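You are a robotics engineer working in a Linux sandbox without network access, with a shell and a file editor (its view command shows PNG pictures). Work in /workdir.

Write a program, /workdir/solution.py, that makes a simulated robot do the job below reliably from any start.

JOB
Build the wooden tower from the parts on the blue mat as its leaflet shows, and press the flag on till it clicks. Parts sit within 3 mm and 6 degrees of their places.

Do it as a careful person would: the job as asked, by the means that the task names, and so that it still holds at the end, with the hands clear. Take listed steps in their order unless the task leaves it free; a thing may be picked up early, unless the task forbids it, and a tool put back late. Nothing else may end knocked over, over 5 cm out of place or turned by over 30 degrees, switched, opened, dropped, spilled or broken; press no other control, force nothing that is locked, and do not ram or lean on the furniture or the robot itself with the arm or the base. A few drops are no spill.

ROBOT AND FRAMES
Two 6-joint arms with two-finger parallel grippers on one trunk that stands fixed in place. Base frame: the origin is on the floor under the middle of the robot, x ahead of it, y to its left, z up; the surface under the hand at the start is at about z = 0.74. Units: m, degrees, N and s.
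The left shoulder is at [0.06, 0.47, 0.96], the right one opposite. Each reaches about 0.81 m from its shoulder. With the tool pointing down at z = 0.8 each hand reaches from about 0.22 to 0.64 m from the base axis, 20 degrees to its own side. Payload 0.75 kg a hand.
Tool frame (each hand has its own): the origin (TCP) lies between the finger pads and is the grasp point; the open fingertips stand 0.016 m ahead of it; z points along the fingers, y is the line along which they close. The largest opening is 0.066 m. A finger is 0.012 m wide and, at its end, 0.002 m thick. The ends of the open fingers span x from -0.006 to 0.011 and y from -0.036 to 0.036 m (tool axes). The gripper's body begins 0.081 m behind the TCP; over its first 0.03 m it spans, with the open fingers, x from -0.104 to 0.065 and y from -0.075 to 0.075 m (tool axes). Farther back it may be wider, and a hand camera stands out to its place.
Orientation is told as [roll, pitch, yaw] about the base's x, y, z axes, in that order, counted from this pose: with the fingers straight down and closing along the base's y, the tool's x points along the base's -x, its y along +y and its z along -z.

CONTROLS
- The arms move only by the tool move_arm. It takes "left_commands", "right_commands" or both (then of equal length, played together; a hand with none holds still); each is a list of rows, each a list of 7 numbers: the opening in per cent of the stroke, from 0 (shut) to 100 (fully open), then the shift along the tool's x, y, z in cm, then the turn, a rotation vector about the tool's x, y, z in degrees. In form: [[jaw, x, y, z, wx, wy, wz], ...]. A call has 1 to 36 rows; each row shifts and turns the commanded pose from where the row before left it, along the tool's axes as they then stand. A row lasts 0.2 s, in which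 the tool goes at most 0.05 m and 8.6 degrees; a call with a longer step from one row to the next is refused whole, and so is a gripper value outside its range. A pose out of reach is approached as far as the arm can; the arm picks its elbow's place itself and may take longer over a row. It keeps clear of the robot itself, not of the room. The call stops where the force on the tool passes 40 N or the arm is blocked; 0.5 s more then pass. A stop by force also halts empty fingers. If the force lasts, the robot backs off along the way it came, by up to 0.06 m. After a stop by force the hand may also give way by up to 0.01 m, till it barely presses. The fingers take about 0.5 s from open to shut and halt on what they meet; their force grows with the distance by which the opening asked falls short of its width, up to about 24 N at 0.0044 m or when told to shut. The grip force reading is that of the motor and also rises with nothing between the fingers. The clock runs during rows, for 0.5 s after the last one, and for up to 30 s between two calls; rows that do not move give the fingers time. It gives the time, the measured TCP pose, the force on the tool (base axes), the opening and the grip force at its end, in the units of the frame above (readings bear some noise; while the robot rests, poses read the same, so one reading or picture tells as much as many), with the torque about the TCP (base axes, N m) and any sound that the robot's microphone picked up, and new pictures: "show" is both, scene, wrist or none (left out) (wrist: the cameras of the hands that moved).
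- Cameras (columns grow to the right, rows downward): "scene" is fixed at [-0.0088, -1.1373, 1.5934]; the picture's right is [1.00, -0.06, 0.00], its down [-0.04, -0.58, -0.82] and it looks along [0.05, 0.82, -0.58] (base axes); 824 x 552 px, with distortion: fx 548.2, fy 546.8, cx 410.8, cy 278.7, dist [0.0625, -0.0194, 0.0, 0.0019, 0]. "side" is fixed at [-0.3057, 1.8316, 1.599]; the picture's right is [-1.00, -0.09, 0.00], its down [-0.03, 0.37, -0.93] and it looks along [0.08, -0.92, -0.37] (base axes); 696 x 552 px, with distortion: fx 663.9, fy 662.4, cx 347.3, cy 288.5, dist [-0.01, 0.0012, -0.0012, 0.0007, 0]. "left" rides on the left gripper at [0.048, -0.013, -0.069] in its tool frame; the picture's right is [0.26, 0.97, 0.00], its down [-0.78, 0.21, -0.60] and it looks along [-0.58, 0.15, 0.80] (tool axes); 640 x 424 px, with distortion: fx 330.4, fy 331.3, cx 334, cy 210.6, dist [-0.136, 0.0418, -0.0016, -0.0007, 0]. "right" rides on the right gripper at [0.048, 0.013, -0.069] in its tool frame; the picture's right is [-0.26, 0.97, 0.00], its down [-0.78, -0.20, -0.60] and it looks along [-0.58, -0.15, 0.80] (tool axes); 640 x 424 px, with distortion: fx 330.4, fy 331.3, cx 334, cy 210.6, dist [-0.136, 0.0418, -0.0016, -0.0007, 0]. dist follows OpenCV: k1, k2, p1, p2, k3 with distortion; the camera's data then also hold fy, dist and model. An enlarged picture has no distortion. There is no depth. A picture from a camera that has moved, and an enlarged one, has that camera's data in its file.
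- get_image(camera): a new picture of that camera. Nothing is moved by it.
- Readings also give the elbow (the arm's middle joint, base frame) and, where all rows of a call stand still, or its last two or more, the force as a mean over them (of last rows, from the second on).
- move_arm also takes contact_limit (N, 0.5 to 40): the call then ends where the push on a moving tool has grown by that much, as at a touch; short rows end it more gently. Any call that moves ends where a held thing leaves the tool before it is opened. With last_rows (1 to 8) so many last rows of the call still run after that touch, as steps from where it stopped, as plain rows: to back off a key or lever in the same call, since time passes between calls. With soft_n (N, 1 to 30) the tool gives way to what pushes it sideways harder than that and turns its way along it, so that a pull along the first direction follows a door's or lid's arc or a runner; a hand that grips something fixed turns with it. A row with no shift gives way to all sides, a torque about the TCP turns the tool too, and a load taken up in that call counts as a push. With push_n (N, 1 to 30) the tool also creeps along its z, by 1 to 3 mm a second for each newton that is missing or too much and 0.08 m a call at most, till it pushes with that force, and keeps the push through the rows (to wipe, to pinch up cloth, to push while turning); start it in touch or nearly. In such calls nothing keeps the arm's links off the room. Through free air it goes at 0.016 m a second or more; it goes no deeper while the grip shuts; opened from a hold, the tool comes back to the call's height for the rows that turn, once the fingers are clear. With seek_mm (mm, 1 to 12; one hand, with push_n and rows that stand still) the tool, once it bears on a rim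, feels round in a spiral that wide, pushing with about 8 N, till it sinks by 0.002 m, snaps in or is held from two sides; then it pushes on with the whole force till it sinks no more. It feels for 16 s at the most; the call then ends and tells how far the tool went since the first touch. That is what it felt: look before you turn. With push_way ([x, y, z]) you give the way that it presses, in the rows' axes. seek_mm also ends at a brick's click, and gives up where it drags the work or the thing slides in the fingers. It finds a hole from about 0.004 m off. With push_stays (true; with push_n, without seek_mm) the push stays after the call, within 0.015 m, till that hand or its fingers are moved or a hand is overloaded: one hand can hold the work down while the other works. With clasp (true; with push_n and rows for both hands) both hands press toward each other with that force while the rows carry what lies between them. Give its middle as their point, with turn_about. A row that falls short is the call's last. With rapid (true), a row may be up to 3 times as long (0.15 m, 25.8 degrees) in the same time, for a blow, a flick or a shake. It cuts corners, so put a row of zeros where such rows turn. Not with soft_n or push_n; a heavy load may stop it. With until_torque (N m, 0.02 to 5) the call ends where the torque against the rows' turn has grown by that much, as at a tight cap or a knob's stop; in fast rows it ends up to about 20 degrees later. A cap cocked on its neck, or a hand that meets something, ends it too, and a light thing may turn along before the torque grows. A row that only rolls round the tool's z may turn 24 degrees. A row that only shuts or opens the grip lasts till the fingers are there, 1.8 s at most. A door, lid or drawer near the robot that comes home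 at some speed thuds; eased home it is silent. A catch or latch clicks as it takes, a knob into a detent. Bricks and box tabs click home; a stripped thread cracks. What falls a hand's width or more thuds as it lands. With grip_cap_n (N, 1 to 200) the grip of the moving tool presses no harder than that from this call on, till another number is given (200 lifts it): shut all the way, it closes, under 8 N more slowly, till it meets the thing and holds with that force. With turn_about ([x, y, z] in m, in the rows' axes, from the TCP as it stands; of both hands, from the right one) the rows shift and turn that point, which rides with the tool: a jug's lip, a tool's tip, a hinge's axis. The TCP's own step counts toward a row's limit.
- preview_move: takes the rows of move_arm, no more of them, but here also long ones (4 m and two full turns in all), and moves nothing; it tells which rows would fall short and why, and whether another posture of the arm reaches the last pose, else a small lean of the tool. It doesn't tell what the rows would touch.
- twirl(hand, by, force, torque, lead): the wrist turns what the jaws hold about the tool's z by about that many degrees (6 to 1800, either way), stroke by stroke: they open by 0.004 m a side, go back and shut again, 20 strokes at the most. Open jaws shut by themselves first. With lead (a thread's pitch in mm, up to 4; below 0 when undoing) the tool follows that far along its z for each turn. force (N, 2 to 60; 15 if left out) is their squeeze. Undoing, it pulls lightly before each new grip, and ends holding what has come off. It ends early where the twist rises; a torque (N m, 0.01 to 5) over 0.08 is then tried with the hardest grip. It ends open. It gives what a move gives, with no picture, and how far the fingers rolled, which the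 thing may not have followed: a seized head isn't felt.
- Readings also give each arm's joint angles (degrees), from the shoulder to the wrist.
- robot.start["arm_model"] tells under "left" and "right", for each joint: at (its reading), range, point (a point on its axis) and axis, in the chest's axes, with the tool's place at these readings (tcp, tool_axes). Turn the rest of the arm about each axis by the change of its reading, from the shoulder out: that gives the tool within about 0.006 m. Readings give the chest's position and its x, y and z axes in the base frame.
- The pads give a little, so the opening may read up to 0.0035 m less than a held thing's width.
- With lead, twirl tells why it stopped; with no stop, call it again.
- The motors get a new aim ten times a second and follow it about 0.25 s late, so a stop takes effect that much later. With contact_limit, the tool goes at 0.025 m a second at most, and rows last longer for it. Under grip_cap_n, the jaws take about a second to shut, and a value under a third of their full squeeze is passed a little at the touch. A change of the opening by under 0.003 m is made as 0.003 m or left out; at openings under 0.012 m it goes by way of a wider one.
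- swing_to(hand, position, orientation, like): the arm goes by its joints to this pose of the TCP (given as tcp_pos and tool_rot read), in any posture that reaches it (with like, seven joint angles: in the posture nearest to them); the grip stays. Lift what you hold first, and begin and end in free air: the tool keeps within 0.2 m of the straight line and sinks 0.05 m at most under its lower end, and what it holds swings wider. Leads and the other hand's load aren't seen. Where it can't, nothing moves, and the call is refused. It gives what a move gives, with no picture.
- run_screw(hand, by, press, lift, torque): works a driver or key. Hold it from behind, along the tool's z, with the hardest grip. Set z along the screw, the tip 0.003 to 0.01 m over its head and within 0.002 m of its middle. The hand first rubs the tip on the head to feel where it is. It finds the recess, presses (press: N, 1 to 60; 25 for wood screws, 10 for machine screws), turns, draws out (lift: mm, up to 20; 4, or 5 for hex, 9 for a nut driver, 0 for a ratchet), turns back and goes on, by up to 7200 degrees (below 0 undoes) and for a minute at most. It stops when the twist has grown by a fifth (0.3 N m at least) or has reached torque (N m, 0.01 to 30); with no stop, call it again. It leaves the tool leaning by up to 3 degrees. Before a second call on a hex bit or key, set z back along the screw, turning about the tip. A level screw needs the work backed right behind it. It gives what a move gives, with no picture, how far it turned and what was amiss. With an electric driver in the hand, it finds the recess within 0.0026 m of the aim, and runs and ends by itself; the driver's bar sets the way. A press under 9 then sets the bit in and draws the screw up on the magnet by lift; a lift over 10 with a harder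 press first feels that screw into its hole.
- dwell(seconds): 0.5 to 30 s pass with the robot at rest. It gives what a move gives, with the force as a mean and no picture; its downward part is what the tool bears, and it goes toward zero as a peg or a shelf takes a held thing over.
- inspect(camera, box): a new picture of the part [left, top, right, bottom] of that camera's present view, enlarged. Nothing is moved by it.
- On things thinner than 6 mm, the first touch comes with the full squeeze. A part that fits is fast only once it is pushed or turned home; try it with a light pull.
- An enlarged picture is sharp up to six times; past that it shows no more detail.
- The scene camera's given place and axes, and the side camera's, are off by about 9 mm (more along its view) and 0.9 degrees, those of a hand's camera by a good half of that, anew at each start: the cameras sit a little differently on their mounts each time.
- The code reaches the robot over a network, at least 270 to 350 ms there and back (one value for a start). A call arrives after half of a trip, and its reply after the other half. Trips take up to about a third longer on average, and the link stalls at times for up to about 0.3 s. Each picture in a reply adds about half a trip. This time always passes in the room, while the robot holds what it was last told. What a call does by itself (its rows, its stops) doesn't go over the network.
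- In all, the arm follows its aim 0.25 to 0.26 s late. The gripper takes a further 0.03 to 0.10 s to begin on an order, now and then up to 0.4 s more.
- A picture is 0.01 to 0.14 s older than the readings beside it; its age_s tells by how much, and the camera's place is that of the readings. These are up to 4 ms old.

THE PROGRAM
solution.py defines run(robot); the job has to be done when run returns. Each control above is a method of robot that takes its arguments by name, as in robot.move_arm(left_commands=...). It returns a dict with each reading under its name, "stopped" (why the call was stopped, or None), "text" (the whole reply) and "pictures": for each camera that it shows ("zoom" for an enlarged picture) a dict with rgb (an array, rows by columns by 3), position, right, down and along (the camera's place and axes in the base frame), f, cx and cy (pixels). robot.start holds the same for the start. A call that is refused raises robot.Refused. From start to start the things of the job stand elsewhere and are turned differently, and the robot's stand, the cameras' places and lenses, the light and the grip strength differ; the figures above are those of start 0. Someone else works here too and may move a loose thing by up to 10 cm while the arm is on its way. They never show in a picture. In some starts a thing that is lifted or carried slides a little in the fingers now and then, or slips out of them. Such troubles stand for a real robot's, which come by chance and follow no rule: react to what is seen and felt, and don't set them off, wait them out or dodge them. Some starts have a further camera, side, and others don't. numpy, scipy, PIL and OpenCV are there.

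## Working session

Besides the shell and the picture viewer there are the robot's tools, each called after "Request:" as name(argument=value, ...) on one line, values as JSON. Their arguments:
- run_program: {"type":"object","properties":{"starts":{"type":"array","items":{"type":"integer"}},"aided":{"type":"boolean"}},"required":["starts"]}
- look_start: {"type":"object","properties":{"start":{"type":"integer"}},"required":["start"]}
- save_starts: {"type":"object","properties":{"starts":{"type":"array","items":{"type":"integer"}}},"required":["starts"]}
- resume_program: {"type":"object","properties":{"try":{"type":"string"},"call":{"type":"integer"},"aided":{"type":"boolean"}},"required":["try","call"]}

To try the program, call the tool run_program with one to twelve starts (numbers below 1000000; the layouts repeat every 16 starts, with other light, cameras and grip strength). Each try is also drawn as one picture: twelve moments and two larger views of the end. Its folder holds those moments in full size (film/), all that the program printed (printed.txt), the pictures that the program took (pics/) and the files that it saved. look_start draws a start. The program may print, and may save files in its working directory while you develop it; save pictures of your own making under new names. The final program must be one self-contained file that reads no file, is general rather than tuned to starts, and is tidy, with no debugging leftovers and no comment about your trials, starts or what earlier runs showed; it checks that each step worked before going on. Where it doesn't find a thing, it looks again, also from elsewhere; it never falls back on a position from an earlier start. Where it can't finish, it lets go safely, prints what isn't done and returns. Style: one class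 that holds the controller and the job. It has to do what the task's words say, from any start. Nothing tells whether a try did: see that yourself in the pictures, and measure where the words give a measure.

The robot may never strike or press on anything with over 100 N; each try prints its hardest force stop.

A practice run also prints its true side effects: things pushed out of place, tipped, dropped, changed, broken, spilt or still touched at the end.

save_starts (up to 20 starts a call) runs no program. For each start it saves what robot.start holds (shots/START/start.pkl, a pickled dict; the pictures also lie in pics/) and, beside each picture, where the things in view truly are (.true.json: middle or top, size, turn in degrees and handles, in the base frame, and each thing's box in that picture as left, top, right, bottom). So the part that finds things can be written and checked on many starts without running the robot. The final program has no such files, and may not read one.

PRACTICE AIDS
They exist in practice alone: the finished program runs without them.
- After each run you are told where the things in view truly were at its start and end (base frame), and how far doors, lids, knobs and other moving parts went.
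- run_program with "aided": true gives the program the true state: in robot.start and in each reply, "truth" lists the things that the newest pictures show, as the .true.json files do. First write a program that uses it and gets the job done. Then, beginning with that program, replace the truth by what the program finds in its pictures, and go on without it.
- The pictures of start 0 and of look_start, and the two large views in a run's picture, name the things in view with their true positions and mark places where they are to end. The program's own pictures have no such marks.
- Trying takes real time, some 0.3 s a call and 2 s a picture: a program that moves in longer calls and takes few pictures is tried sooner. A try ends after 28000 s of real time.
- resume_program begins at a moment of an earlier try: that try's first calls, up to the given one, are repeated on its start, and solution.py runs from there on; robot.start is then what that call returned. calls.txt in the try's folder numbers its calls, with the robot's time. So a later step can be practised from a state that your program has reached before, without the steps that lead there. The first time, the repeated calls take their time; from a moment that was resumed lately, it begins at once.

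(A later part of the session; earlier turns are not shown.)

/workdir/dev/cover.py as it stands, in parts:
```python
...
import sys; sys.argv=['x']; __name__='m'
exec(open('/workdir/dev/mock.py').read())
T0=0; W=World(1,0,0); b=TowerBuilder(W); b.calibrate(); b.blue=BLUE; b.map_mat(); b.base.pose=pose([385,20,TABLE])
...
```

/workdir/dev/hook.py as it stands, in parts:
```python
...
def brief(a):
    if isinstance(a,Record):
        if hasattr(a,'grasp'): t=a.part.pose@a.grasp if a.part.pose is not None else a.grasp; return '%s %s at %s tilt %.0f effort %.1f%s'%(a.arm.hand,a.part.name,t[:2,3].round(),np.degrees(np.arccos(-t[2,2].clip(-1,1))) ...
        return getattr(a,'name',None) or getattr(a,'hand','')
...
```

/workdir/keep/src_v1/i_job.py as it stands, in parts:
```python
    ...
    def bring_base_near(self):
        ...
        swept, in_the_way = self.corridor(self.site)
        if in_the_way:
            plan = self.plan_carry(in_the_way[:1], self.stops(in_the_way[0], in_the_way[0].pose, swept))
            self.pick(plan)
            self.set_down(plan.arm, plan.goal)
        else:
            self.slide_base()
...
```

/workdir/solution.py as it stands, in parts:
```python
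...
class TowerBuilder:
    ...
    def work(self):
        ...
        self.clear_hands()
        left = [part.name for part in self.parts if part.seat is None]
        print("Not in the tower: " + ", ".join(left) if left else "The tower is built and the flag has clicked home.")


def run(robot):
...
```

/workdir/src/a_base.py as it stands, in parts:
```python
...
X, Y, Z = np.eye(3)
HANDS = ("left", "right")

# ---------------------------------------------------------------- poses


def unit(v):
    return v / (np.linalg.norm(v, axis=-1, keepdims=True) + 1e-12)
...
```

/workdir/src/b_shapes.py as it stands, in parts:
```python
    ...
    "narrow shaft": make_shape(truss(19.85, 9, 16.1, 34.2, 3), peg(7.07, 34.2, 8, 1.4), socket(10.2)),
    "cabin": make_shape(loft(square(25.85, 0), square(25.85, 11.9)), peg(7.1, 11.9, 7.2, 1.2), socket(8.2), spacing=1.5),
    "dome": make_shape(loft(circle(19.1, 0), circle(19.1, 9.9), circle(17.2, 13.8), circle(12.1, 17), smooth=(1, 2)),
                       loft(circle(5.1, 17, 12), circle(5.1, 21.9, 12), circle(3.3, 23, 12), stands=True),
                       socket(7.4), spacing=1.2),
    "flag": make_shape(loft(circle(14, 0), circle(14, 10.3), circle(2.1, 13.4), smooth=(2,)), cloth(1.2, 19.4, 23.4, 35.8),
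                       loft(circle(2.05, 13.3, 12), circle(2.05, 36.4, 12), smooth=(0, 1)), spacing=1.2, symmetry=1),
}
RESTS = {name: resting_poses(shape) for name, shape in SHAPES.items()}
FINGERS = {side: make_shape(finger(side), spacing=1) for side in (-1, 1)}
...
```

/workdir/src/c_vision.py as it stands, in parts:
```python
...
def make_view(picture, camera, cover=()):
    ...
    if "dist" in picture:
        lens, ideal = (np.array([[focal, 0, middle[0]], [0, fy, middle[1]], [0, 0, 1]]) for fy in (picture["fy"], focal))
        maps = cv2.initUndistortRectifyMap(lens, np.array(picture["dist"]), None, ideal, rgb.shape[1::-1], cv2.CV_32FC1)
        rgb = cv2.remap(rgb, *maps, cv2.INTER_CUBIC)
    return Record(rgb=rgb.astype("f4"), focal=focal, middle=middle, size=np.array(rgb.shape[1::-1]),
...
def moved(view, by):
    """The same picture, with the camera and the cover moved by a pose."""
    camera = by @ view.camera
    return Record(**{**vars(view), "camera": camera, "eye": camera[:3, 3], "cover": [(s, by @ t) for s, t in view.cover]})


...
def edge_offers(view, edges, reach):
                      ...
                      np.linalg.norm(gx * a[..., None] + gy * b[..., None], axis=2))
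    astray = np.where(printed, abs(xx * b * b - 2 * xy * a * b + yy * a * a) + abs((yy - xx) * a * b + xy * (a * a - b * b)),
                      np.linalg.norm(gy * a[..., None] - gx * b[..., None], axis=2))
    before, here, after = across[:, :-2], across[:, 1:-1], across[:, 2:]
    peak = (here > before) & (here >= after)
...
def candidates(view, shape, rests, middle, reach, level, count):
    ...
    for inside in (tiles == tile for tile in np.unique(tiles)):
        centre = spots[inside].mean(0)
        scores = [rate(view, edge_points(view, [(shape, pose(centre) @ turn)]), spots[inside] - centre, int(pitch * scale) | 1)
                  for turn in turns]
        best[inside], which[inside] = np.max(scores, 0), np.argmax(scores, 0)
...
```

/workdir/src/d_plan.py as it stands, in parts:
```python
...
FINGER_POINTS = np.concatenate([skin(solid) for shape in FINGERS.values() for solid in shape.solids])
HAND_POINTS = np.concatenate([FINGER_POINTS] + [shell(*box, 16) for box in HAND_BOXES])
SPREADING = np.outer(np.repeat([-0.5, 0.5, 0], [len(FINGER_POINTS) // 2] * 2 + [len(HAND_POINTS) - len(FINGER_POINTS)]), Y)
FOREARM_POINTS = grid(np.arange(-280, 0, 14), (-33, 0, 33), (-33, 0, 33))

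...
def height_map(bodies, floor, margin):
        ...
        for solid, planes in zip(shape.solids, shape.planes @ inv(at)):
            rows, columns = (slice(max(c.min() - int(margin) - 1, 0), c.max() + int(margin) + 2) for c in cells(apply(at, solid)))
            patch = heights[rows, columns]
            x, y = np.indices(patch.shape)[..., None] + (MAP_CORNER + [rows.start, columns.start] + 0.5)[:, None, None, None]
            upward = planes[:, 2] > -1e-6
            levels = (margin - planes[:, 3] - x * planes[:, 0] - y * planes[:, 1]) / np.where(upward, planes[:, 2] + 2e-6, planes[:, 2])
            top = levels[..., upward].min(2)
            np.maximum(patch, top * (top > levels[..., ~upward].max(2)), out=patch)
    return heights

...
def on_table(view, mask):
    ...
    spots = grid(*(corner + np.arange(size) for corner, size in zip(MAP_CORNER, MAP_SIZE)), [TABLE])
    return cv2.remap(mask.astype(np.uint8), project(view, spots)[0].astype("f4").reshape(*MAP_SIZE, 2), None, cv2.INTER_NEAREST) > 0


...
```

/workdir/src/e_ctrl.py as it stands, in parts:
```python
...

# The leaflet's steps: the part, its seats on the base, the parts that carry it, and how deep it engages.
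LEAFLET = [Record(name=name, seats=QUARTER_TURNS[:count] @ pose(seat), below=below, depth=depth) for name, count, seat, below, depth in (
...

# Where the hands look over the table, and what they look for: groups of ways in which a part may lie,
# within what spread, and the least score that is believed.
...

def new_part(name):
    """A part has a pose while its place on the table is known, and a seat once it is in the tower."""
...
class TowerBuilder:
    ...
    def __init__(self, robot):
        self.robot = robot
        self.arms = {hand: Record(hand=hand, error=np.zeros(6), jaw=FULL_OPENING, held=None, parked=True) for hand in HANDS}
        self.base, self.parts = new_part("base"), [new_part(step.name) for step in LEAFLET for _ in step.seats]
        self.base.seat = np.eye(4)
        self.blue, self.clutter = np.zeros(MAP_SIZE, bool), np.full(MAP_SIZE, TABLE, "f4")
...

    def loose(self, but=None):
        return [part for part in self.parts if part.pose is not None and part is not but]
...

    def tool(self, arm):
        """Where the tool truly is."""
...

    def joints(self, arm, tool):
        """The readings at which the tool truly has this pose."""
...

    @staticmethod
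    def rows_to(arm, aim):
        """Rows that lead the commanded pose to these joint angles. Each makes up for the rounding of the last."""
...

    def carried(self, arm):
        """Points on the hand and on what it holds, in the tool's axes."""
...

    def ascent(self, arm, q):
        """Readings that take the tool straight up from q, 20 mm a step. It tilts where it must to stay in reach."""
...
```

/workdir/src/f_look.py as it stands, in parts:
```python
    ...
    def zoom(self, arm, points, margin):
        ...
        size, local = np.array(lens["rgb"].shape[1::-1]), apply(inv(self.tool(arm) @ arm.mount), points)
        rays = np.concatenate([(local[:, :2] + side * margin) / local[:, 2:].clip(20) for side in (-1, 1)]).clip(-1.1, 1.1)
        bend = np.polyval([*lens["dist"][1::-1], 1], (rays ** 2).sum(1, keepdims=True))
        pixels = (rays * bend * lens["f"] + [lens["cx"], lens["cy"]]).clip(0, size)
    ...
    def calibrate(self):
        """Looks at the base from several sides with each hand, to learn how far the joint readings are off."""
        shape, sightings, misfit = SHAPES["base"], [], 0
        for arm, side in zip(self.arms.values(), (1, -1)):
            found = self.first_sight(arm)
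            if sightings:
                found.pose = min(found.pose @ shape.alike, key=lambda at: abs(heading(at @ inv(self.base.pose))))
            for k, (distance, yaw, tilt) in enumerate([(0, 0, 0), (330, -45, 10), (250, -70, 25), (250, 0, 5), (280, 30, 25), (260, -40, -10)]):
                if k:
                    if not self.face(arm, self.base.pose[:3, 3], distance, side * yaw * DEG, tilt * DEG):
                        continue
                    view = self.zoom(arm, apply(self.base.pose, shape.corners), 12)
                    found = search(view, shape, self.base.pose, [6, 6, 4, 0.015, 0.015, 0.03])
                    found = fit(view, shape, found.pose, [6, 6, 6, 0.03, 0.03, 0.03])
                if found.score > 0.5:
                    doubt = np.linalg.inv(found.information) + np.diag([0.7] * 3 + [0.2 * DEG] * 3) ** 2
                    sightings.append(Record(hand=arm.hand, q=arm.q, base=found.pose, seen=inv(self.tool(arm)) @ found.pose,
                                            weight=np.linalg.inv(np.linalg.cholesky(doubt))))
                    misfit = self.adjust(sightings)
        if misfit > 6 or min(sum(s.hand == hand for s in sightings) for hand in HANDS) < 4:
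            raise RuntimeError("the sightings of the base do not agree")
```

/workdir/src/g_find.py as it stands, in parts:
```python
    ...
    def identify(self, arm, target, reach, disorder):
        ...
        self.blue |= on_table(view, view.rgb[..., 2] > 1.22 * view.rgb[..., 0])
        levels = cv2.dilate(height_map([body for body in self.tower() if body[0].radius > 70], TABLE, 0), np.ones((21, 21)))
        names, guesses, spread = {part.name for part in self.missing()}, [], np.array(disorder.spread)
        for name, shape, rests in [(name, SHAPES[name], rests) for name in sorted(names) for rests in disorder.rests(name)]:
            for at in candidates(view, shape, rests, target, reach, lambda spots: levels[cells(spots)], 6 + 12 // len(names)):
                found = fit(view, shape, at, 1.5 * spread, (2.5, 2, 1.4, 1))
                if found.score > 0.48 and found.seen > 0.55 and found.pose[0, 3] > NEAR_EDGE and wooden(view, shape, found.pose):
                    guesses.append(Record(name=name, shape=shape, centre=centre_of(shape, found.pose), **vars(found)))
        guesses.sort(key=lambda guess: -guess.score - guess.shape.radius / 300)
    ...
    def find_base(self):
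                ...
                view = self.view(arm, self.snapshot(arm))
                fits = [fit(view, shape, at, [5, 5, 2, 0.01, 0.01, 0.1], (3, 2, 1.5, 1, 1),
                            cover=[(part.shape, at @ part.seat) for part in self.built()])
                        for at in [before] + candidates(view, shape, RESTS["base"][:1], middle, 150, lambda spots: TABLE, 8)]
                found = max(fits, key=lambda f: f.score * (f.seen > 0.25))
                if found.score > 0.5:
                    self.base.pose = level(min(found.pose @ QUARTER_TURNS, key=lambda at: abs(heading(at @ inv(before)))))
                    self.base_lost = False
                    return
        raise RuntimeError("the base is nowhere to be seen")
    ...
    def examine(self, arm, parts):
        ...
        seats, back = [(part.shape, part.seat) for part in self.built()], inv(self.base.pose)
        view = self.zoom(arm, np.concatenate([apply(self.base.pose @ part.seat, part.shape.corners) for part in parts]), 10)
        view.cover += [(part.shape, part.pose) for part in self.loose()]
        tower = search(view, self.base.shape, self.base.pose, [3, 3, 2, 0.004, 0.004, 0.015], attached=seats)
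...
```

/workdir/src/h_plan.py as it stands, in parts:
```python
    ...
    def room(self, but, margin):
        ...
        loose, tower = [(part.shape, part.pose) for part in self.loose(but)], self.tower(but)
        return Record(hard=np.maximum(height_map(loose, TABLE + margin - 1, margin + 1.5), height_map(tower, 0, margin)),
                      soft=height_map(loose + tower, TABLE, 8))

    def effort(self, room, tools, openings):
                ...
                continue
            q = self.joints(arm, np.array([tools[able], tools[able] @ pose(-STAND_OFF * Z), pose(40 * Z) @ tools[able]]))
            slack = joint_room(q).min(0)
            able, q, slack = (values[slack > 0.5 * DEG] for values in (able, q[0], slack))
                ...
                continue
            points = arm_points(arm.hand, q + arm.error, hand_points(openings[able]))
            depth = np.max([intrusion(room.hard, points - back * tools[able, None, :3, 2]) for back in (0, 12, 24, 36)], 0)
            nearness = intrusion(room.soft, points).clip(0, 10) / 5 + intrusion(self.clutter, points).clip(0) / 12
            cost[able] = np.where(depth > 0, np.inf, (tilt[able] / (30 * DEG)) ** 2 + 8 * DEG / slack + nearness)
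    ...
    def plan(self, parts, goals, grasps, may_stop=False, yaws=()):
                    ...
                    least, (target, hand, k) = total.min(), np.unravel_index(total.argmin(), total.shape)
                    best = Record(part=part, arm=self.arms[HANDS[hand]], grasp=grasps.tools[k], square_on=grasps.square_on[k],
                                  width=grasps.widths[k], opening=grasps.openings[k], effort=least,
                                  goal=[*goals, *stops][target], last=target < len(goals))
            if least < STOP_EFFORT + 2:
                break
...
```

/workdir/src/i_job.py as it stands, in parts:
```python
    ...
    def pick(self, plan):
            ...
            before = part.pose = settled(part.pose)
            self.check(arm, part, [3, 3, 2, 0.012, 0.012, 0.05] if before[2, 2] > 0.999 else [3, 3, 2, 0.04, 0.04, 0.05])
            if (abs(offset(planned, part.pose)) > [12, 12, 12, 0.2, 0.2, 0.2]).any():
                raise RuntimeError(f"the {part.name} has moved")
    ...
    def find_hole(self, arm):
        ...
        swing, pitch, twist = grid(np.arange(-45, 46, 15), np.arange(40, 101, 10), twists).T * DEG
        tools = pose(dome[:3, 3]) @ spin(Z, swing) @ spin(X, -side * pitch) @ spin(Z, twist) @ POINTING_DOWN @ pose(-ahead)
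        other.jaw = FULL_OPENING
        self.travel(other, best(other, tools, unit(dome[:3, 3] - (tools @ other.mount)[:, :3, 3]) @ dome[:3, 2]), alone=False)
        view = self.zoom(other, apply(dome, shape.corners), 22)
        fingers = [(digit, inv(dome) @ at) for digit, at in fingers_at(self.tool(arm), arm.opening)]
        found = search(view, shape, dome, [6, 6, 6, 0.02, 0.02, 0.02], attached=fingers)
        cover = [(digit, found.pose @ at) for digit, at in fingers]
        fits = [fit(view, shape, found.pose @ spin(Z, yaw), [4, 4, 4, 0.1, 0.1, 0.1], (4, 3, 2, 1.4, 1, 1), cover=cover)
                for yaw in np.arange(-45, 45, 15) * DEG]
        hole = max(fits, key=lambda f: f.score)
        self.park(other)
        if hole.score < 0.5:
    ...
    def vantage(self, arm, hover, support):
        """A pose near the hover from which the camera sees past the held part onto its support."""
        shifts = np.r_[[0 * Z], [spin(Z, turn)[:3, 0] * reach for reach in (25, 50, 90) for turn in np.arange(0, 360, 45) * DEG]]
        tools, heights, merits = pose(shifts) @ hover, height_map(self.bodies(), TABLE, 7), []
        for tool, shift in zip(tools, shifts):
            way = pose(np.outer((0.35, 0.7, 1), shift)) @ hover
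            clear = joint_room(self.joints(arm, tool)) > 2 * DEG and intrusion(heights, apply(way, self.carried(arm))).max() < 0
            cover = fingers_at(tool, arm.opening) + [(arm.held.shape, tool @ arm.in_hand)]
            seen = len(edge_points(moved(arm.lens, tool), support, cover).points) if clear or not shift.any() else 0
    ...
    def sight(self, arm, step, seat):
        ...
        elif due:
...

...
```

```bash
cd /workdir; rm -rf keep/src_v4b; cp -r src keep/src_v4b; cat > /tmp/tidy1.py <<'EOF'
exec(open('/workdir/dev/sub.py').read())
# --- logic changes
sub('i_job.py',
('''        found = search(view, shape, dome, [6, 6, 6, 0.02, 0.02, 0.02], attached=fingers)
        cover = [(digit, found.pose @ at) for digit, at in fingers]
        fits = [fit(view, shape, found.pose @ spin(Z, yaw), [4, 4, 4, 0.1, 0.1, 0.1], (4, 3, 2, 1.4, 1, 1), cover=cover)
                for yaw in np.arange(-45, 45, 15) * DEG]
        hole = max(fits, key=lambda f: f.score)
''','''        hole = search(view, shape, dome, [6, 6, 6, 0.02, 0.02, 0.02], attached=fingers)
        for _ in range(2):
            cover = [(digit, pose(hole.pose[:3, 3] - dome[:3, 3]) @ dome @ at) for digit, at in fingers]
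            fits = [fit(view, shape, at, [4, 4, 4, 0.1, 0.1, 0.1], (4, 3, 2, 1.4, 1, 1), cover=cover)
                    for at in hole.pose @ spin(Z, np.arange(-45, 45, 15) * DEG)]
            hole = max(fits, key=lambda f: f.score)
'''),
('''        print("Not in the tower: " + ", ".join(left) if left else "The tower is built and the flag has clicked home.")
''','''        if left:
            print("Not in the tower:", ", ".join(left))
        elif not self.clicked:
            print("The tower is built, but the flag has not clicked home.")
        elif self.audit_due:
            print("The flag has clicked home, but the last check of the tower is not done.")
        else:
            print("The tower is built and the flag has clicked home.")
'''))
# --- layout only
sub('b_shapes.py',
('''    "cabin": make_shape(loft(square(25.85, 0), square(25.85, 11.9)), peg(7.1, 11.9, 7.2, 1.2), socket(8.2), spacing=1.5),
''','''    "cabin": make_shape(loft(square(25.85, 0), square(25.85, 11.9)), peg(7.1, 11.9, 7.2, 1.2),
                        socket(8.2), spacing=1.5),
'''),
('''circle(2.1, 13.4), smooth=(2,)), cloth(1.2, 19.4, 23.4, 35.8),
                       loft(circle(2.05, 13.3, 12), circle(2.05, 36.4, 12), smooth=(0, 1)), spacing=1.2, symmetry=1),
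''','''circle(2.1, 13.4), smooth=(2,)),
                       cloth(1.2, 19.4, 23.4, 35.8),
                       loft(circle(2.05, 13.3, 12), circle(2.05, 36.4, 12), smooth=(0, 1)), spacing=1.2, symmetry=1),
'''))
sub('c_vision.py',
('''        lens, ideal = (np.array([[focal, 0, middle[0]], [0, fy, middle[1]], [0, 0, 1]]) for fy in (picture["fy"], focal))
''','''        lens, ideal = (np.array([[focal, 0, middle[0]], [0, fy, middle[1]], [0, 0, 1]])
                       for fy in (picture["fy"], focal))
'''),
('''    camera = by @ view.camera
    return Record(**{**vars(view), "camera": camera, "eye": camera[:3, 3], "cover": [(s, by @ t) for s, t in view.cover]})
''','''    camera, cover = by @ view.camera, [(shape, by @ at) for shape, at in view.cover]
    return Record(**{**vars(view), "camera": camera, "eye": camera[:3, 3], "cover": cover})
'''),
('''    astray = np.where(printed, abs(xx * b * b - 2 * xy * a * b + yy * a * a) + abs((yy - xx) * a * b + xy * (a * a - b * b)),
''','''    astray = np.where(printed,
                      abs(xx * b * b - 2 * xy * a * b + yy * a * a) + abs((yy - xx) * a * b + xy * (a * a - b * b)),
'''),
('''        centre = spots[inside].mean(0)
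        scores = [rate(view, edge_points(view, [(shape, pose(centre) @ turn)]), spots[inside] - centre, int(pitch * scale) | 1)
''','''        centre, slack = spots[inside].mean(0), int(pitch * scale) | 1
        scores = [rate(view, edge_points(view, [(shape, pose(centre) @ turn)]), spots[inside] - centre, slack)
'''))
sub('d_plan.py',
('''HAND_POINTS = np.concatenate([FINGER_POINTS] + [shell(*box, 16) for box in HAND_BOXES])
SPREADING = np.outer(np.repeat([-0.5, 0.5, 0], [len(FINGER_POINTS) // 2] * 2 + [len(HAND_POINTS) - len(FINGER_POINTS)]), Y)
''','''PALM_POINTS = np.concatenate([shell(*box, 16) for box in HAND_BOXES])
HAND_POINTS = np.r_[FINGER_POINTS, PALM_POINTS]
SPREADING = np.outer(np.repeat([-0.5, 0.5, 0], [len(FINGER_POINTS) // 2] * 2 + [len(PALM_POINTS)]), Y)
'''),
('''            rows, columns = (slice(max(c.min() - int(margin) - 1, 0), c.max() + int(margin) + 2) for c in cells(apply(at, solid)))
            patch = heights[rows, columns]
            x, y = np.indices(patch.shape)[..., None] + (MAP_CORNER + [rows.start, columns.start] + 0.5)[:, None, None, None]
            upward = planes[:, 2] > -1e-6
            levels = (margin - planes[:, 3] - x * planes[:, 0] - y * planes[:, 1]) / np.where(upward, planes[:, 2] + 2e-6, planes[:, 2])
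''','''            rows, columns = (slice(max(c.min() - int(margin) - 1, 0), c.max() + int(margin) + 2)
                             for c in cells(apply(at, solid)))
            patch, corner = heights[rows, columns], MAP_CORNER + [rows.start, columns.start] + 0.5
            x, y = np.indices(patch.shape)[..., None] + corner[:, None, None, None]
            upward = planes[:, 2] > -1e-6
            rise = np.where(upward, planes[:, 2] + 2e-6, planes[:, 2])
            levels = (margin - planes[:, 3] - x * planes[:, 0] - y * planes[:, 1]) / rise
'''),
('''    return cv2.remap(mask.astype(np.uint8), project(view, spots)[0].astype("f4").reshape(*MAP_SIZE, 2), None, cv2.INTER_NEAREST) > 0
''','''    pixels = project(view, spots)[0].astype("f4").reshape(*MAP_SIZE, 2)
    return cv2.remap(mask.astype(np.uint8), pixels, None, cv2.INTER_NEAREST) > 0
'''))
s=open('/workdir/src/e_ctrl.py').read()
i=s.index("# The leaflet's steps"); j=s.index("# Where the hands look")
s=s[:i].rstrip('\n')+'''


def leaflet_step(name, count, seat, below, depth):
    """The part, its seats in the base's axes, the parts that carry it, and how deep it engages."""
    return Record(name=name, seats=QUARTER_TURNS[:count] @ pose(seat), below=below, depth=depth)


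LEAFLET = [
    leaflet_step("large leg", 4, (-49, -49, 8), "base", 6),
    leaflet_step("arch", 4, (0, -60, 8), "base", 6),
    leaflet_step("large deck", 1, (0, 0, 68), "large leg", 6),
    leaflet_step("small leg", 4, (-27, -27, 75), "large deck", 5),
    leaflet_step("small deck", 1, (0, 0, 121), "small leg", 6),
    leaflet_step("wide shaft", 1, (0, 0, 128), "small deck", 5),
    leaflet_step("middle shaft", 1, (0, 0, 170), "wide shaft", 8),
    leaflet_step("narrow shaft", 1, (0, 0, 208), "middle shaft", 8),
    leaflet_step("cabin", 1, (0, 0, 242), "narrow shaft", 8),
    leaflet_step("dome", 1, (0, 0, 254), "cabin", 7),
    leaflet_step("flag", 1, (0, 0, 271), "dome", 6),
]

# The distances, yaws and tilts from which each hand looks at the base to calibrate itself.
CALIBRATION_VIEWS = [(330, -45, 10), (250, -70, 25), (250, 0, 5), (280, 30, 25), (260, -40, -10)]

'''+s[j:]
s=s.replace("its seats in the base's axes","its seats on the base")
open('/workdir/src/e_ctrl.py','w').write(s)
sub('e_ctrl.py',
('''        self.arms = {hand: Record(hand=hand, error=np.zeros(6), jaw=FULL_OPENING, held=None, parked=True) for hand in HANDS}
''','''        self.arms = {hand: Record(hand=hand, error=np.zeros(6), jaw=FULL_OPENING, held=None, parked=True)
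                     for hand in HANDS}
'''))
sub('f_look.py',
('''        rays = np.concatenate([(local[:, :2] + side * margin) / local[:, 2:].clip(20) for side in (-1, 1)]).clip(-1.1, 1.1)
''','''        rays = np.concatenate([(local[:, :2] + pad) / local[:, 2:].clip(20) for pad in (-margin, margin)])
        rays = rays.clip(-1.1, 1.1)
'''),
('''        shape, sightings, misfit = SHAPES["base"], [], 0
        for arm, side in zip(self.arms.values(), (1, -1)):
            found = self.first_sight(arm)
            if sightings:
                found.pose = min(found.pose @ shape.alike, key=lambda at: abs(heading(at @ inv(self.base.pose))))
            for k, (distance, yaw, tilt) in enumerate([(0, 0, 0), (330, -45, 10), (250, -70, 25), (250, 0, 5), (280, 30, 25), (260, -40, -10)]):
                if k:
                    if not self.face(arm, self.base.pose[:3, 3], distance, side * yaw * DEG, tilt * DEG):
                        continue
                    view = self.zoom(arm, apply(self.base.pose, shape.corners), 12)
                    found = search(view, shape, self.base.pose, [6, 6, 4, 0.015, 0.015, 0.03])
                    found = fit(view, shape, found.pose, [6, 6, 6, 0.03, 0.03, 0.03])
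                if found.score > 0.5:
                    doubt = np.linalg.inv(found.information) + np.diag([0.7] * 3 + [0.2 * DEG] * 3) ** 2
                    sightings.append(Record(hand=arm.hand, q=arm.q, base=found.pose, seen=inv(self.tool(arm)) @ found.pose,
                                            weight=np.linalg.inv(np.linalg.cholesky(doubt))))
                    misfit = self.adjust(sightings)
''','''        def add(arm, found):
            doubt = inv(found.information) + np.diag([0.7] * 3 + [0.2 * DEG] * 3) ** 2
            sightings.append(Record(hand=arm.hand, q=arm.q, base=found.pose, seen=inv(self.tool(arm)) @ found.pose,
                                    weight=inv(np.linalg.cholesky(doubt))))
            return self.adjust(sightings)

        shape, sightings = SHAPES["base"], []
        for arm, side in zip(self.arms.values(), (1, -1)):
            found = self.first_sight(arm)
            if sightings:
                found.pose = turned_like(found.pose, self.base.pose)
            misfit = add(arm, found)
            for distance, yaw, tilt in CALIBRATION_VIEWS:
                if self.face(arm, self.base.pose[:3, 3], distance, side * yaw * DEG, tilt * DEG):
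                    view = self.zoom(arm, apply(self.base.pose, shape.corners), 12)
                    found = search(view, shape, self.base.pose, [6, 6, 4, 0.015, 0.015, 0.03])
                    found = fit(view, shape, found.pose, [6, 6, 6, 0.03, 0.03, 0.03])
                    if found.score > 0.5:
                        misfit = add(arm, found)
'''))
sub('e_ctrl.py',
('''def new_part(name):''','''def turned_like(at, other):
    """Of the four poses in which a square thing looks the same, the one that is turned most like the other."""
    return min(at @ QUARTER_TURNS, key=lambda turned: abs(heading(turned @ inv(other))))


def new_part(name):'''))
sub('g_find.py',
('''        levels = cv2.dilate(height_map([body for body in self.tower() if body[0].radius > 70], TABLE, 0), np.ones((21, 21)))
        names, guesses, spread = {part.name for part in self.missing()}, [], np.array(disorder.spread)
        for name, shape, rests in [(name, SHAPES[name], rests) for name in sorted(names) for rests in disorder.rests(name)]:
            for at in candidates(view, shape, rests, target, reach, lambda spots: levels[cells(spots)], 6 + 12 // len(names)):
                found = fit(view, shape, at, 1.5 * spread, (2.5, 2, 1.4, 1))
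                if found.score > 0.48 and found.seen > 0.55 and found.pose[0, 3] > NEAR_EDGE and wooden(view, shape, found.pose):
''','''        platforms = [(shape, at) for shape, at in self.tower() if shape.radius > 70]
        levels = cv2.dilate(height_map(platforms, TABLE, 0), np.ones((21, 21)))
        names, guesses, spread = {part.name for part in self.missing()}, [], np.array(disorder.spread)
        for name, rests in [(name, rests) for name in sorted(names) for rests in disorder.rests(name)]:
            shape, count = SHAPES[name], 6 + 12 // len(names)
            for at in candidates(view, shape, rests, target, reach, lambda spots: levels[cells(spots)], count):
                found = fit(view, shape, at, 1.5 * spread, (2.5, 2, 1.4, 1))
                if (found.score > 0.48 and found.seen > 0.55 and found.pose[0, 3] > NEAR_EDGE
                        and wooden(view, shape, found.pose)):
'''),
('''                fits = [fit(view, shape, at, [5, 5, 2, 0.01, 0.01, 0.1], (3, 2, 1.5, 1, 1),
                            cover=[(part.shape, at @ part.seat) for part in self.built()])
                        for at in [before] + candidates(view, shape, RESTS["base"][:1], middle, 150, lambda spots: TABLE, 8)]
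''','''                guesses = [before] + candidates(view, shape, RESTS["base"][:1], middle, 150, lambda spots: TABLE, 8)
                fits = [fit(view, shape, at, [5, 5, 2, 0.01, 0.01, 0.1], (3, 2, 1.5, 1, 1),
                            cover=[(part.shape, at @ part.seat) for part in self.built()]) for at in guesses]
'''),
('''                    self.base.pose = level(min(found.pose @ QUARTER_TURNS, key=lambda at: abs(heading(at @ inv(before)))))
                    self.base_lost = False
''','''                    self.base.pose, self.base_lost = level(turned_like(found.pose, before)), False
'''),
('''        view = self.zoom(arm, np.concatenate([apply(self.base.pose @ part.seat, part.shape.corners) for part in parts]), 10)
''','''        corners = np.concatenate([apply(self.base.pose @ part.seat, part.shape.corners) for part in parts])
        view = self.zoom(arm, corners, 10)
'''))
sub('h_plan.py',
('''        return Record(hard=np.maximum(height_map(loose, TABLE + margin - 1, margin + 1.5), height_map(tower, 0, margin)),
                      soft=height_map(loose + tower, TABLE, 8))
''','''        hard = np.maximum(height_map(loose, TABLE + margin - 1, margin + 1.5), height_map(tower, 0, margin))
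        return Record(hard=hard, soft=height_map(loose + tower, TABLE, 8))
'''),
('''            q = self.joints(arm, np.array([tools[able], tools[able] @ pose(-STAND_OFF * Z), pose(40 * Z) @ tools[able]]))
''','''            near = tools[able]
            q = self.joints(arm, np.array([near, near @ pose(-STAND_OFF * Z), pose(40 * Z) @ near]))
'''),
('''            points = arm_points(arm.hand, q + arm.error, hand_points(openings[able]))
            depth = np.max([intrusion(room.hard, points - back * tools[able, None, :3, 2]) for back in (0, 12, 24, 36)], 0)
''','''            points, ahead = arm_points(arm.hand, q + arm.error, hand_points(openings[able])), tools[able, None, :3, 2]
            depth = np.max([intrusion(room.hard, points - back * ahead) for back in (0, 12, 24, 36)], 0)
'''),
('''                    best = Record(part=part, arm=self.arms[HANDS[hand]], grasp=grasps.tools[k], square_on=grasps.square_on[k],
                                  width=grasps.widths[k], opening=grasps.openings[k], effort=least,
                                  goal=[*goals, *stops][target], last=target < len(goals))
''','''                    best = Record(part=part, arm=self.arms[HANDS[hand]], grasp=grasps.tools[k],
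                                  square_on=grasps.square_on[k], width=grasps.widths[k], opening=grasps.openings[k],
                                  goal=[*goals, *stops][target], last=target < len(goals))
'''))
sub('i_job.py',
('''            self.check(arm, part, [3, 3, 2, 0.012, 0.012, 0.05] if before[2, 2] > 0.999 else [3, 3, 2, 0.04, 0.04, 0.05])
''','''            tilt = 0.012 if before[2, 2] > 0.999 else 0.04
            self.check(arm, part, [3, 3, 2, tilt, tilt, 0.05])
'''),
('''        tools = pose(dome[:3, 3]) @ spin(Z, swing) @ spin(X, -side * pitch) @ spin(Z, twist) @ POINTING_DOWN @ pose(-ahead)
        other.jaw = FULL_OPENING
        self.travel(other, best(other, tools, unit(dome[:3, 3] - (tools @ other.mount)[:, :3, 3]) @ dome[:3, 2]), alone=False)
''','''        turns = spin(Z, swing) @ spin(X, -side * pitch) @ spin(Z, twist) @ POINTING_DOWN
        tools, other.jaw = pose(dome[:3, 3]) @ turns @ pose(-ahead), FULL_OPENING
        from_below = unit(dome[:3, 3] - (tools @ other.mount)[:, :3, 3]) @ dome[:3, 2]
        self.travel(other, best(other, tools, from_below), alone=False)
'''),
('''        shifts = np.r_[[0 * Z], [spin(Z, turn)[:3, 0] * reach for reach in (25, 50, 90) for turn in np.arange(0, 360, 45) * DEG]]
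''','''        ways = spin(Z, np.arange(0, 360, 45) * DEG)[:, :3, 0]
        shifts = np.r_[[0 * Z], 25 * ways, 50 * ways, 90 * ways]
'''),
('''            clear = joint_room(self.joints(arm, tool)) > 2 * DEG and intrusion(heights, apply(way, self.carried(arm))).max() < 0
''','''            clear = (joint_room(self.joints(arm, tool)) > 2 * DEG
                     and intrusion(heights, apply(way, self.carried(arm))).max() < 0)
'''),
('''        below = [(part.shape, part.seat) for part in self.built() if part.name == step.below] or [(self.base.shape, np.eye(4))]
''','''        below = [(part.shape, part.seat) for part in [self.base] + self.built() if part.name == step.below]
'''),
('''        cover += [(s, tower.pose @ at) for s, at in [(self.base.shape, np.eye(4))] + seats if s is not shape]
        found = search(view, shape, guess, [1.2, 1.2, 0.5, 0.005, 0.005, 0.02], cover, [(s, inv(first) @ at) for s, at in below[1:]])
''','''        cover += [(s, tower.pose @ at) for s, at in [(self.base.shape, self.base.seat)] + seats if s is not shape]
        others = [(s, inv(first) @ at) for s, at in below[1:]]
        found = search(view, shape, guess, [1.2, 1.2, 0.5, 0.005, 0.005, 0.02], cover, others)
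'''),
('''        seats = np.concatenate([seat @ turns for seat in step.seats if not any(np.allclose(seat[:3, 3], at) for at in taken)])
''','''        free = [seat for seat in step.seats if not any(np.allclose(seat[:3, 3], at) for at in taken)]
        seats = np.concatenate([seat @ turns for seat in free])
'''),
('''        step = next(step for step in LEAFLET if any(part.name == step.name and part.seat is None for part in self.parts))
        self.site = self.choose_site() if self.site is None else self.site
        off_site = len(self.built()) < 8 and (abs(offset(self.base.pose, self.site)) > [15, 15, 15, 0.15, 0.15, 0.15]).any()
''','''        step = next(step for step in LEAFLET if step.name in self.unbuilt())
        if self.site is None:
            self.site = self.choose_site()
        off_site = len(self.built()) < 8 and (abs(offset(self.base.pose, self.site)) > [15] * 3 + [0.15] * 3).any()
'''),
('''            self.move_away(in_the_way[0], swept) if in_the_way else self.slide_base()
''','''            if in_the_way:
                self.move_away(in_the_way[0], swept)
            else:
                self.slide_base()
'''),
('''        left = [part.name for part in self.parts if part.seat is None]
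        if left:
            print("Not in the tower:", ", ".join(left))
''','''        if self.unbuilt():
            print("Not in the tower:", ", ".join(self.unbuilt()))
'''),
('''        elif len(self.built()) == len(self.parts):
            self.press_flag()
        else:
            self.carry_on()
''','''        elif self.unbuilt():
            self.carry_on()
        else:
            self.press_flag()
'''))
sub('e_ctrl.py',
('''    def loose(self, but=None):''','''    def unbuilt(self):
        return [part.name for part in self.parts if part.seat is None]

    def loose(self, but=None):'''))
EOF
python3 /tmp/tidy1.py && sed -i 's/ effort %.1f%s/%s/; s/,a.effort,/,/' dev/hook.py && dev/mk.sh && awk 'length>120' solution.py; grep -n "effort" dev/mock.py dev/hook.py | head; python3 - <<'EOF'
import re
s=open('/workdir/solution.py').read().split('\n')
for i,l in enumerate(s):
    if '# -----' in l or l.startswith('def run'): print(i,[x=='' for x in s[i-3:i]],l[-40:],[x=='' for x in s[i+1:i+4]])
EOF
```

```text
dev/mock.py:177:    t=p.part.pose@p.grasp; log('pick',p.arm.hand,p.part.name,p.part.pose[:3,3].round(),'up',p.part.pose[2,:3].round(1),'tilt %.0f effort %.1f'%(np.degrees(np.arccos(-t[2,2].clip(-1,1))),p.effort),'twist' if not np.allclose(p.grasp,p.square_on) else '','' if p.last else '->stop %s up %.1f'%(p.goal[:2,3].round(),p.goal[2,2]),'t%.0f'%(time.process_time()-T0)); _pick(s,p)
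dev/hook.py:28:        if hasattr(a,'grasp'): t=a.part.pose@a.grasp if a.part.pose is not None else a.grasp; return '%s %s at %s tilt %.0f effort %.1f%s'%(a.arm.hand,a.part.name,t[:2,3].round(),np.degrees(np.arccos(-t[2,2].clip(-1,1))),a.effort,'' if a.last else ' ->stop')
19 [False, False, True] ---------------------------------- poses [True, True, False]
73 [False, True, True] --------------------------- arm geometry [True, False, False]
132 [False, True, True] --------------------------------- shapes [False, False, False]
324 [False, True, True] ------------ matching shapes to pictures [False, False, False]
576 [False, True, True] ------------------- grasps and free room [True, False, False]
746 [False, True, True] ------------- the controller and the job [True, False, False]
809 [False, False, True] ---------------------- what stands where [True, False, False]
845 [False, False, True] --------------------------------- moving [True, False, False]
994 [False, False, True] -------------------------------- looking [True, False, False]
1034 [False, False, True] ---------------------------- calibrating [True, False, False]
1108 [False, True, True] ---------------------- finding the parts [True, False, False]
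1217 [False, False, True] --------------------- checking the tower [True, False, False]
1270 [False, False, True] ------------------------------- planning [True, False, False]
1395 [False, False, True] ------------------------ handling a part [True, False, False]
1641 [False, False, True] -------------------------------- the job [True, False, False]
1744 [False, True, True] def run(robot): [False, True, False]
1830 [False, False, False] def run(robot): [False, False, False]Traceback (most recent call last):
  File "/tmp/tidy1.py", line 3, in <module>
    sub('i_job.py',
    ~~~^^^^^^^^^^^^
    ('''        found = search(view, shape, dome, [6, 6, 6, 0.02, 0.02, 0.02], attached=fingers)
    ^^^^^^^^^^^^^^^^^^^^^^^^^^^^^^^^^^^^^^^^^^^^^^^^^^^^^^^^^^^^^^^^^^^^^^^^^^^^^^^^^^^^^^^^^^^^
    ...<19 lines>...
                print("The tower is built and the flag has clicked home.")
                ^^^^^^^^^^^^^^^^^^^^^^^^^^^^^^^^^^^^^^^^^^^^^^^^^^^^^^^^^^
    '''))
    ^^^^^
  File "<string>", line 5, in sub
AssertionError: ('/workdir/src/i_job.py', '        print("Not in the tower: " + ", ".join(left) if left else "The tower is built and the flag has clicked home.")\n')
```

```bash
cd /workdir; cat src/z_run.py; diff -r src keep/src_v4b && echo same
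```

```text
    def clear_hands(self):
        """Sets down what is still held, and parks both arms."""
        for arm in self.arms.values():
            for action in (self.put_aside, self.let_go, self.park):
                try:
                    if arm.held or action == self.park and not arm.parked:
                        action(arm)
                except Exception as trouble:
                    print(f"While clearing the {arm.hand} hand:", trouble)

    def work(self):
        """Does the job. Where it cannot be finished, lets go safely and tells what is left."""
        try:
            self.build()
        except Exception as trouble:
            print("Stopped:", trouble)
        self.clear_hands()
        left = [part.name for part in self.parts if part.seat is None]
        print("Not in the tower: " + ", ".join(left) if left else "The tower is built and the flag has clicked home.")


def run(robot):
    TowerBuilder(robot).work()
same
```

```bash
cd /workdir; cat src/z_run.py >> src/i_job.py; rm src/z_run.py; python3 /tmp/tidy1.py && python3 - <<'EOF'
exec(open('/workdir/dev/sub.py').read())
sub('i_job.py',
('''        for arm in self.arms.values():
            for action in (self.put_aside, self.let_go, self.park):
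                try:
                    if arm.held or action == self.park and not arm.parked:
                        action(arm)
                except Exception as trouble:
                    print(f"While clearing the {arm.hand} hand:", trouble)
''','''        def attempt(action, arm):
            try:
                action(arm)
            except Exception as trouble:
                print(f"While clearing the {arm.hand} hand:", trouble)

        for arm in self.arms.values():
            for action in (self.put_aside, self.put_aside, self.let_go):
                if arm.held:
                    attempt(action, arm)
            if not arm.parked:
                attempt(self.park, arm)
'''))
sub('a_base.py',('''HANDS = ("left", "right")

# ---------------------------------------------------------------- poses


def unit''','''HANDS = ("left", "right")


# ---------------------------------------------------------------- poses

def unit'''))
sub('/workdir/dev/hook.py',(" effort %.1f%s","%s"),(",a.effort,",","))
sub('/workdir/dev/mock.py',("'tilt %.0f effort %.1f'%(np.degrees(np.arccos(-t[2,2].clip(-1,1))),p.effort)","'tilt %.0f'%(np.degrees(np.arccos(-t[2,2].clip(-1,1))))"))
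s=open('/workdir/src/f_look.py').read().rstrip('\n')+'\n'; open('/workdir/src/f_look.py','w').write(s)
s='\n'+open('/workdir/src/g_find.py').read().lstrip('\n'); open('/workdir/src/g_find.py','w').write(s)
EOF
dev/mk.sh; awk 'length>120' solution.py; python3 - <<'EOF'
import ast,re,collections
src=open('/workdir/solution.py').read(); t=ast.parse(src)
words=collections.Counter(re.findall(r'[A-Za-z_]\w*',re.sub(r'""".*?"""|#.*?\n','\n',src,flags=re.S)))
names=set()
for n in ast.walk(t):
    if isinstance(n,(ast.FunctionDef,ast.ClassDef)): names.add(n.name)
    elif isinstance(n,ast.Name) and isinstance(n.ctx,ast.Store): names.add(n.id)
    elif isinstance(n,ast.Attribute) and isinstance(n.ctx,ast.Store): names.add(n.attr)
    elif isinstance(n,ast.alias): names.add(n.asname or n.name)
    elif isinstance(n,ast.keyword) and n.arg: names.add(n.arg)
print('once:',sorted(n for n in names if words[n]<2))
for f in ast.walk(t):
    if isinstance(f,ast.FunctionDef):
        st={n.id for n in ast.walk(f) if isinstance(n,ast.Name) and isinstance(n.ctx,ast.Store)}|{a.arg for a in f.args.args}
        ld={n.id for n in ast.walk(f) if isinstance(n,ast.Name) and isinstance(n.ctx,ast.Load)}
        if st-ld-{'_'}: print(f.name,st-ld-{'_'})
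print(re.findall(r'\n{4,}',src), re.findall(r'\n\n\n    .*',src), re.findall(r' +\n',src))
EOF
```

```text
1800 solution.py
once: ['__init__', 'constant_values', 'default', 'f_scale', 'indexing', 'loss', 'orientation', 'return_index', 'weights']
tool {'self'}
joints {'self'}
carried {'self'}
ascent {'self'}
[] [] []
```

```bash
cd /workdir; python3 - <<'EOF'
exec(open('/workdir/dev/sub.py').read())
sub('e_ctrl.py',("    def tool(self, arm):","    @staticmethod\n    def tool(arm):"),("    def joints(self, arm, tool):","    @staticmethod\n    def joints(arm, tool):"),
("    def carried(self, arm):","    @staticmethod\n    def carried(arm):"),("    def ascent(self, arm, q):","    @staticmethod\n    def ascent(arm, q):"))
EOF
dev/mk.sh; cat > dev/replay.py <<'EOF'
exec(open('/workdir/dev/lib.py').read())
L=load(sys.argv[1],False)
def dec(r): return {**r,'pictures':{k:{**p,'rgb':cv2.imdecode(p['rgb'],1)} for k,p in r['pictures'].items()}}
class Stop(BaseException): pass
class Rep:
    class Refused(Exception): pass
    def __init__(s): s.start=dec(L[0][2]); s.i=0; s.worst=0
    def __getattr__(s,name):
        def call(**kw):
            s.i+=1; n,k,r=L[s.i]
            if n!=name: print('differs at',s.i,n,name); raise Stop
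            for key in kw:
                if not isinstance(kw[key],str):
                    a,b=np.array(kw[key],float),np.array(k[key],float)
                    d=abs(a-b).max() if a.shape==b.shape else 99
                    if d>0.05: print('args differ at',s.i,'of',len(L),name,d); raise Stop
            return dec(r)
        return call
r=Rep(); b=TowerBuilder(r)
try: b.work()
except Stop: pass
print(sys.argv[1],'reached',r.i,'of',len(L),'built',len(b.built()),'held',[a.held and a.held.name for a in b.arms.values()],'cpu %.0f'%time.process_time())
EOF
echo 26.74 26.69 | PAR=1 OMP_NUM_THREADS=1 timeout 560 xargs -P 2 -n 1 python3 dev/replay.py
```

```text
1804 solution.py
Setback: the large leg is not where it was
args differ at 618 of 708 move_arm 0.54
26.69 reached 618 of 708 built 18 held [None, 'dome'] cpu 157
Setback: the arch has slipped out
Not in its seat: arch
Setback: the large deck is not where it was
args differ at 898 of 985 move_arm 0.52
26.74 reached 898 of 985 built 18 held [None, 'dome'] cpu 192
```

```bash
cd /workdir; timeout 500 python3 dev/mock.py 0 2 2>&1 | tail -8; rm -rf keep/src_v5; cp -r src keep/src_v5; cp solution.py keep/solution_v5.py; grep -n "truth\|open(\|pickle" solution.py
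```

```text
seed 0 OK picks 23 hits 0 setbacks 1 cpu 46 | 
seed 1 OK picks 25 hits 0 setbacks 1 cpu 45 | 
```

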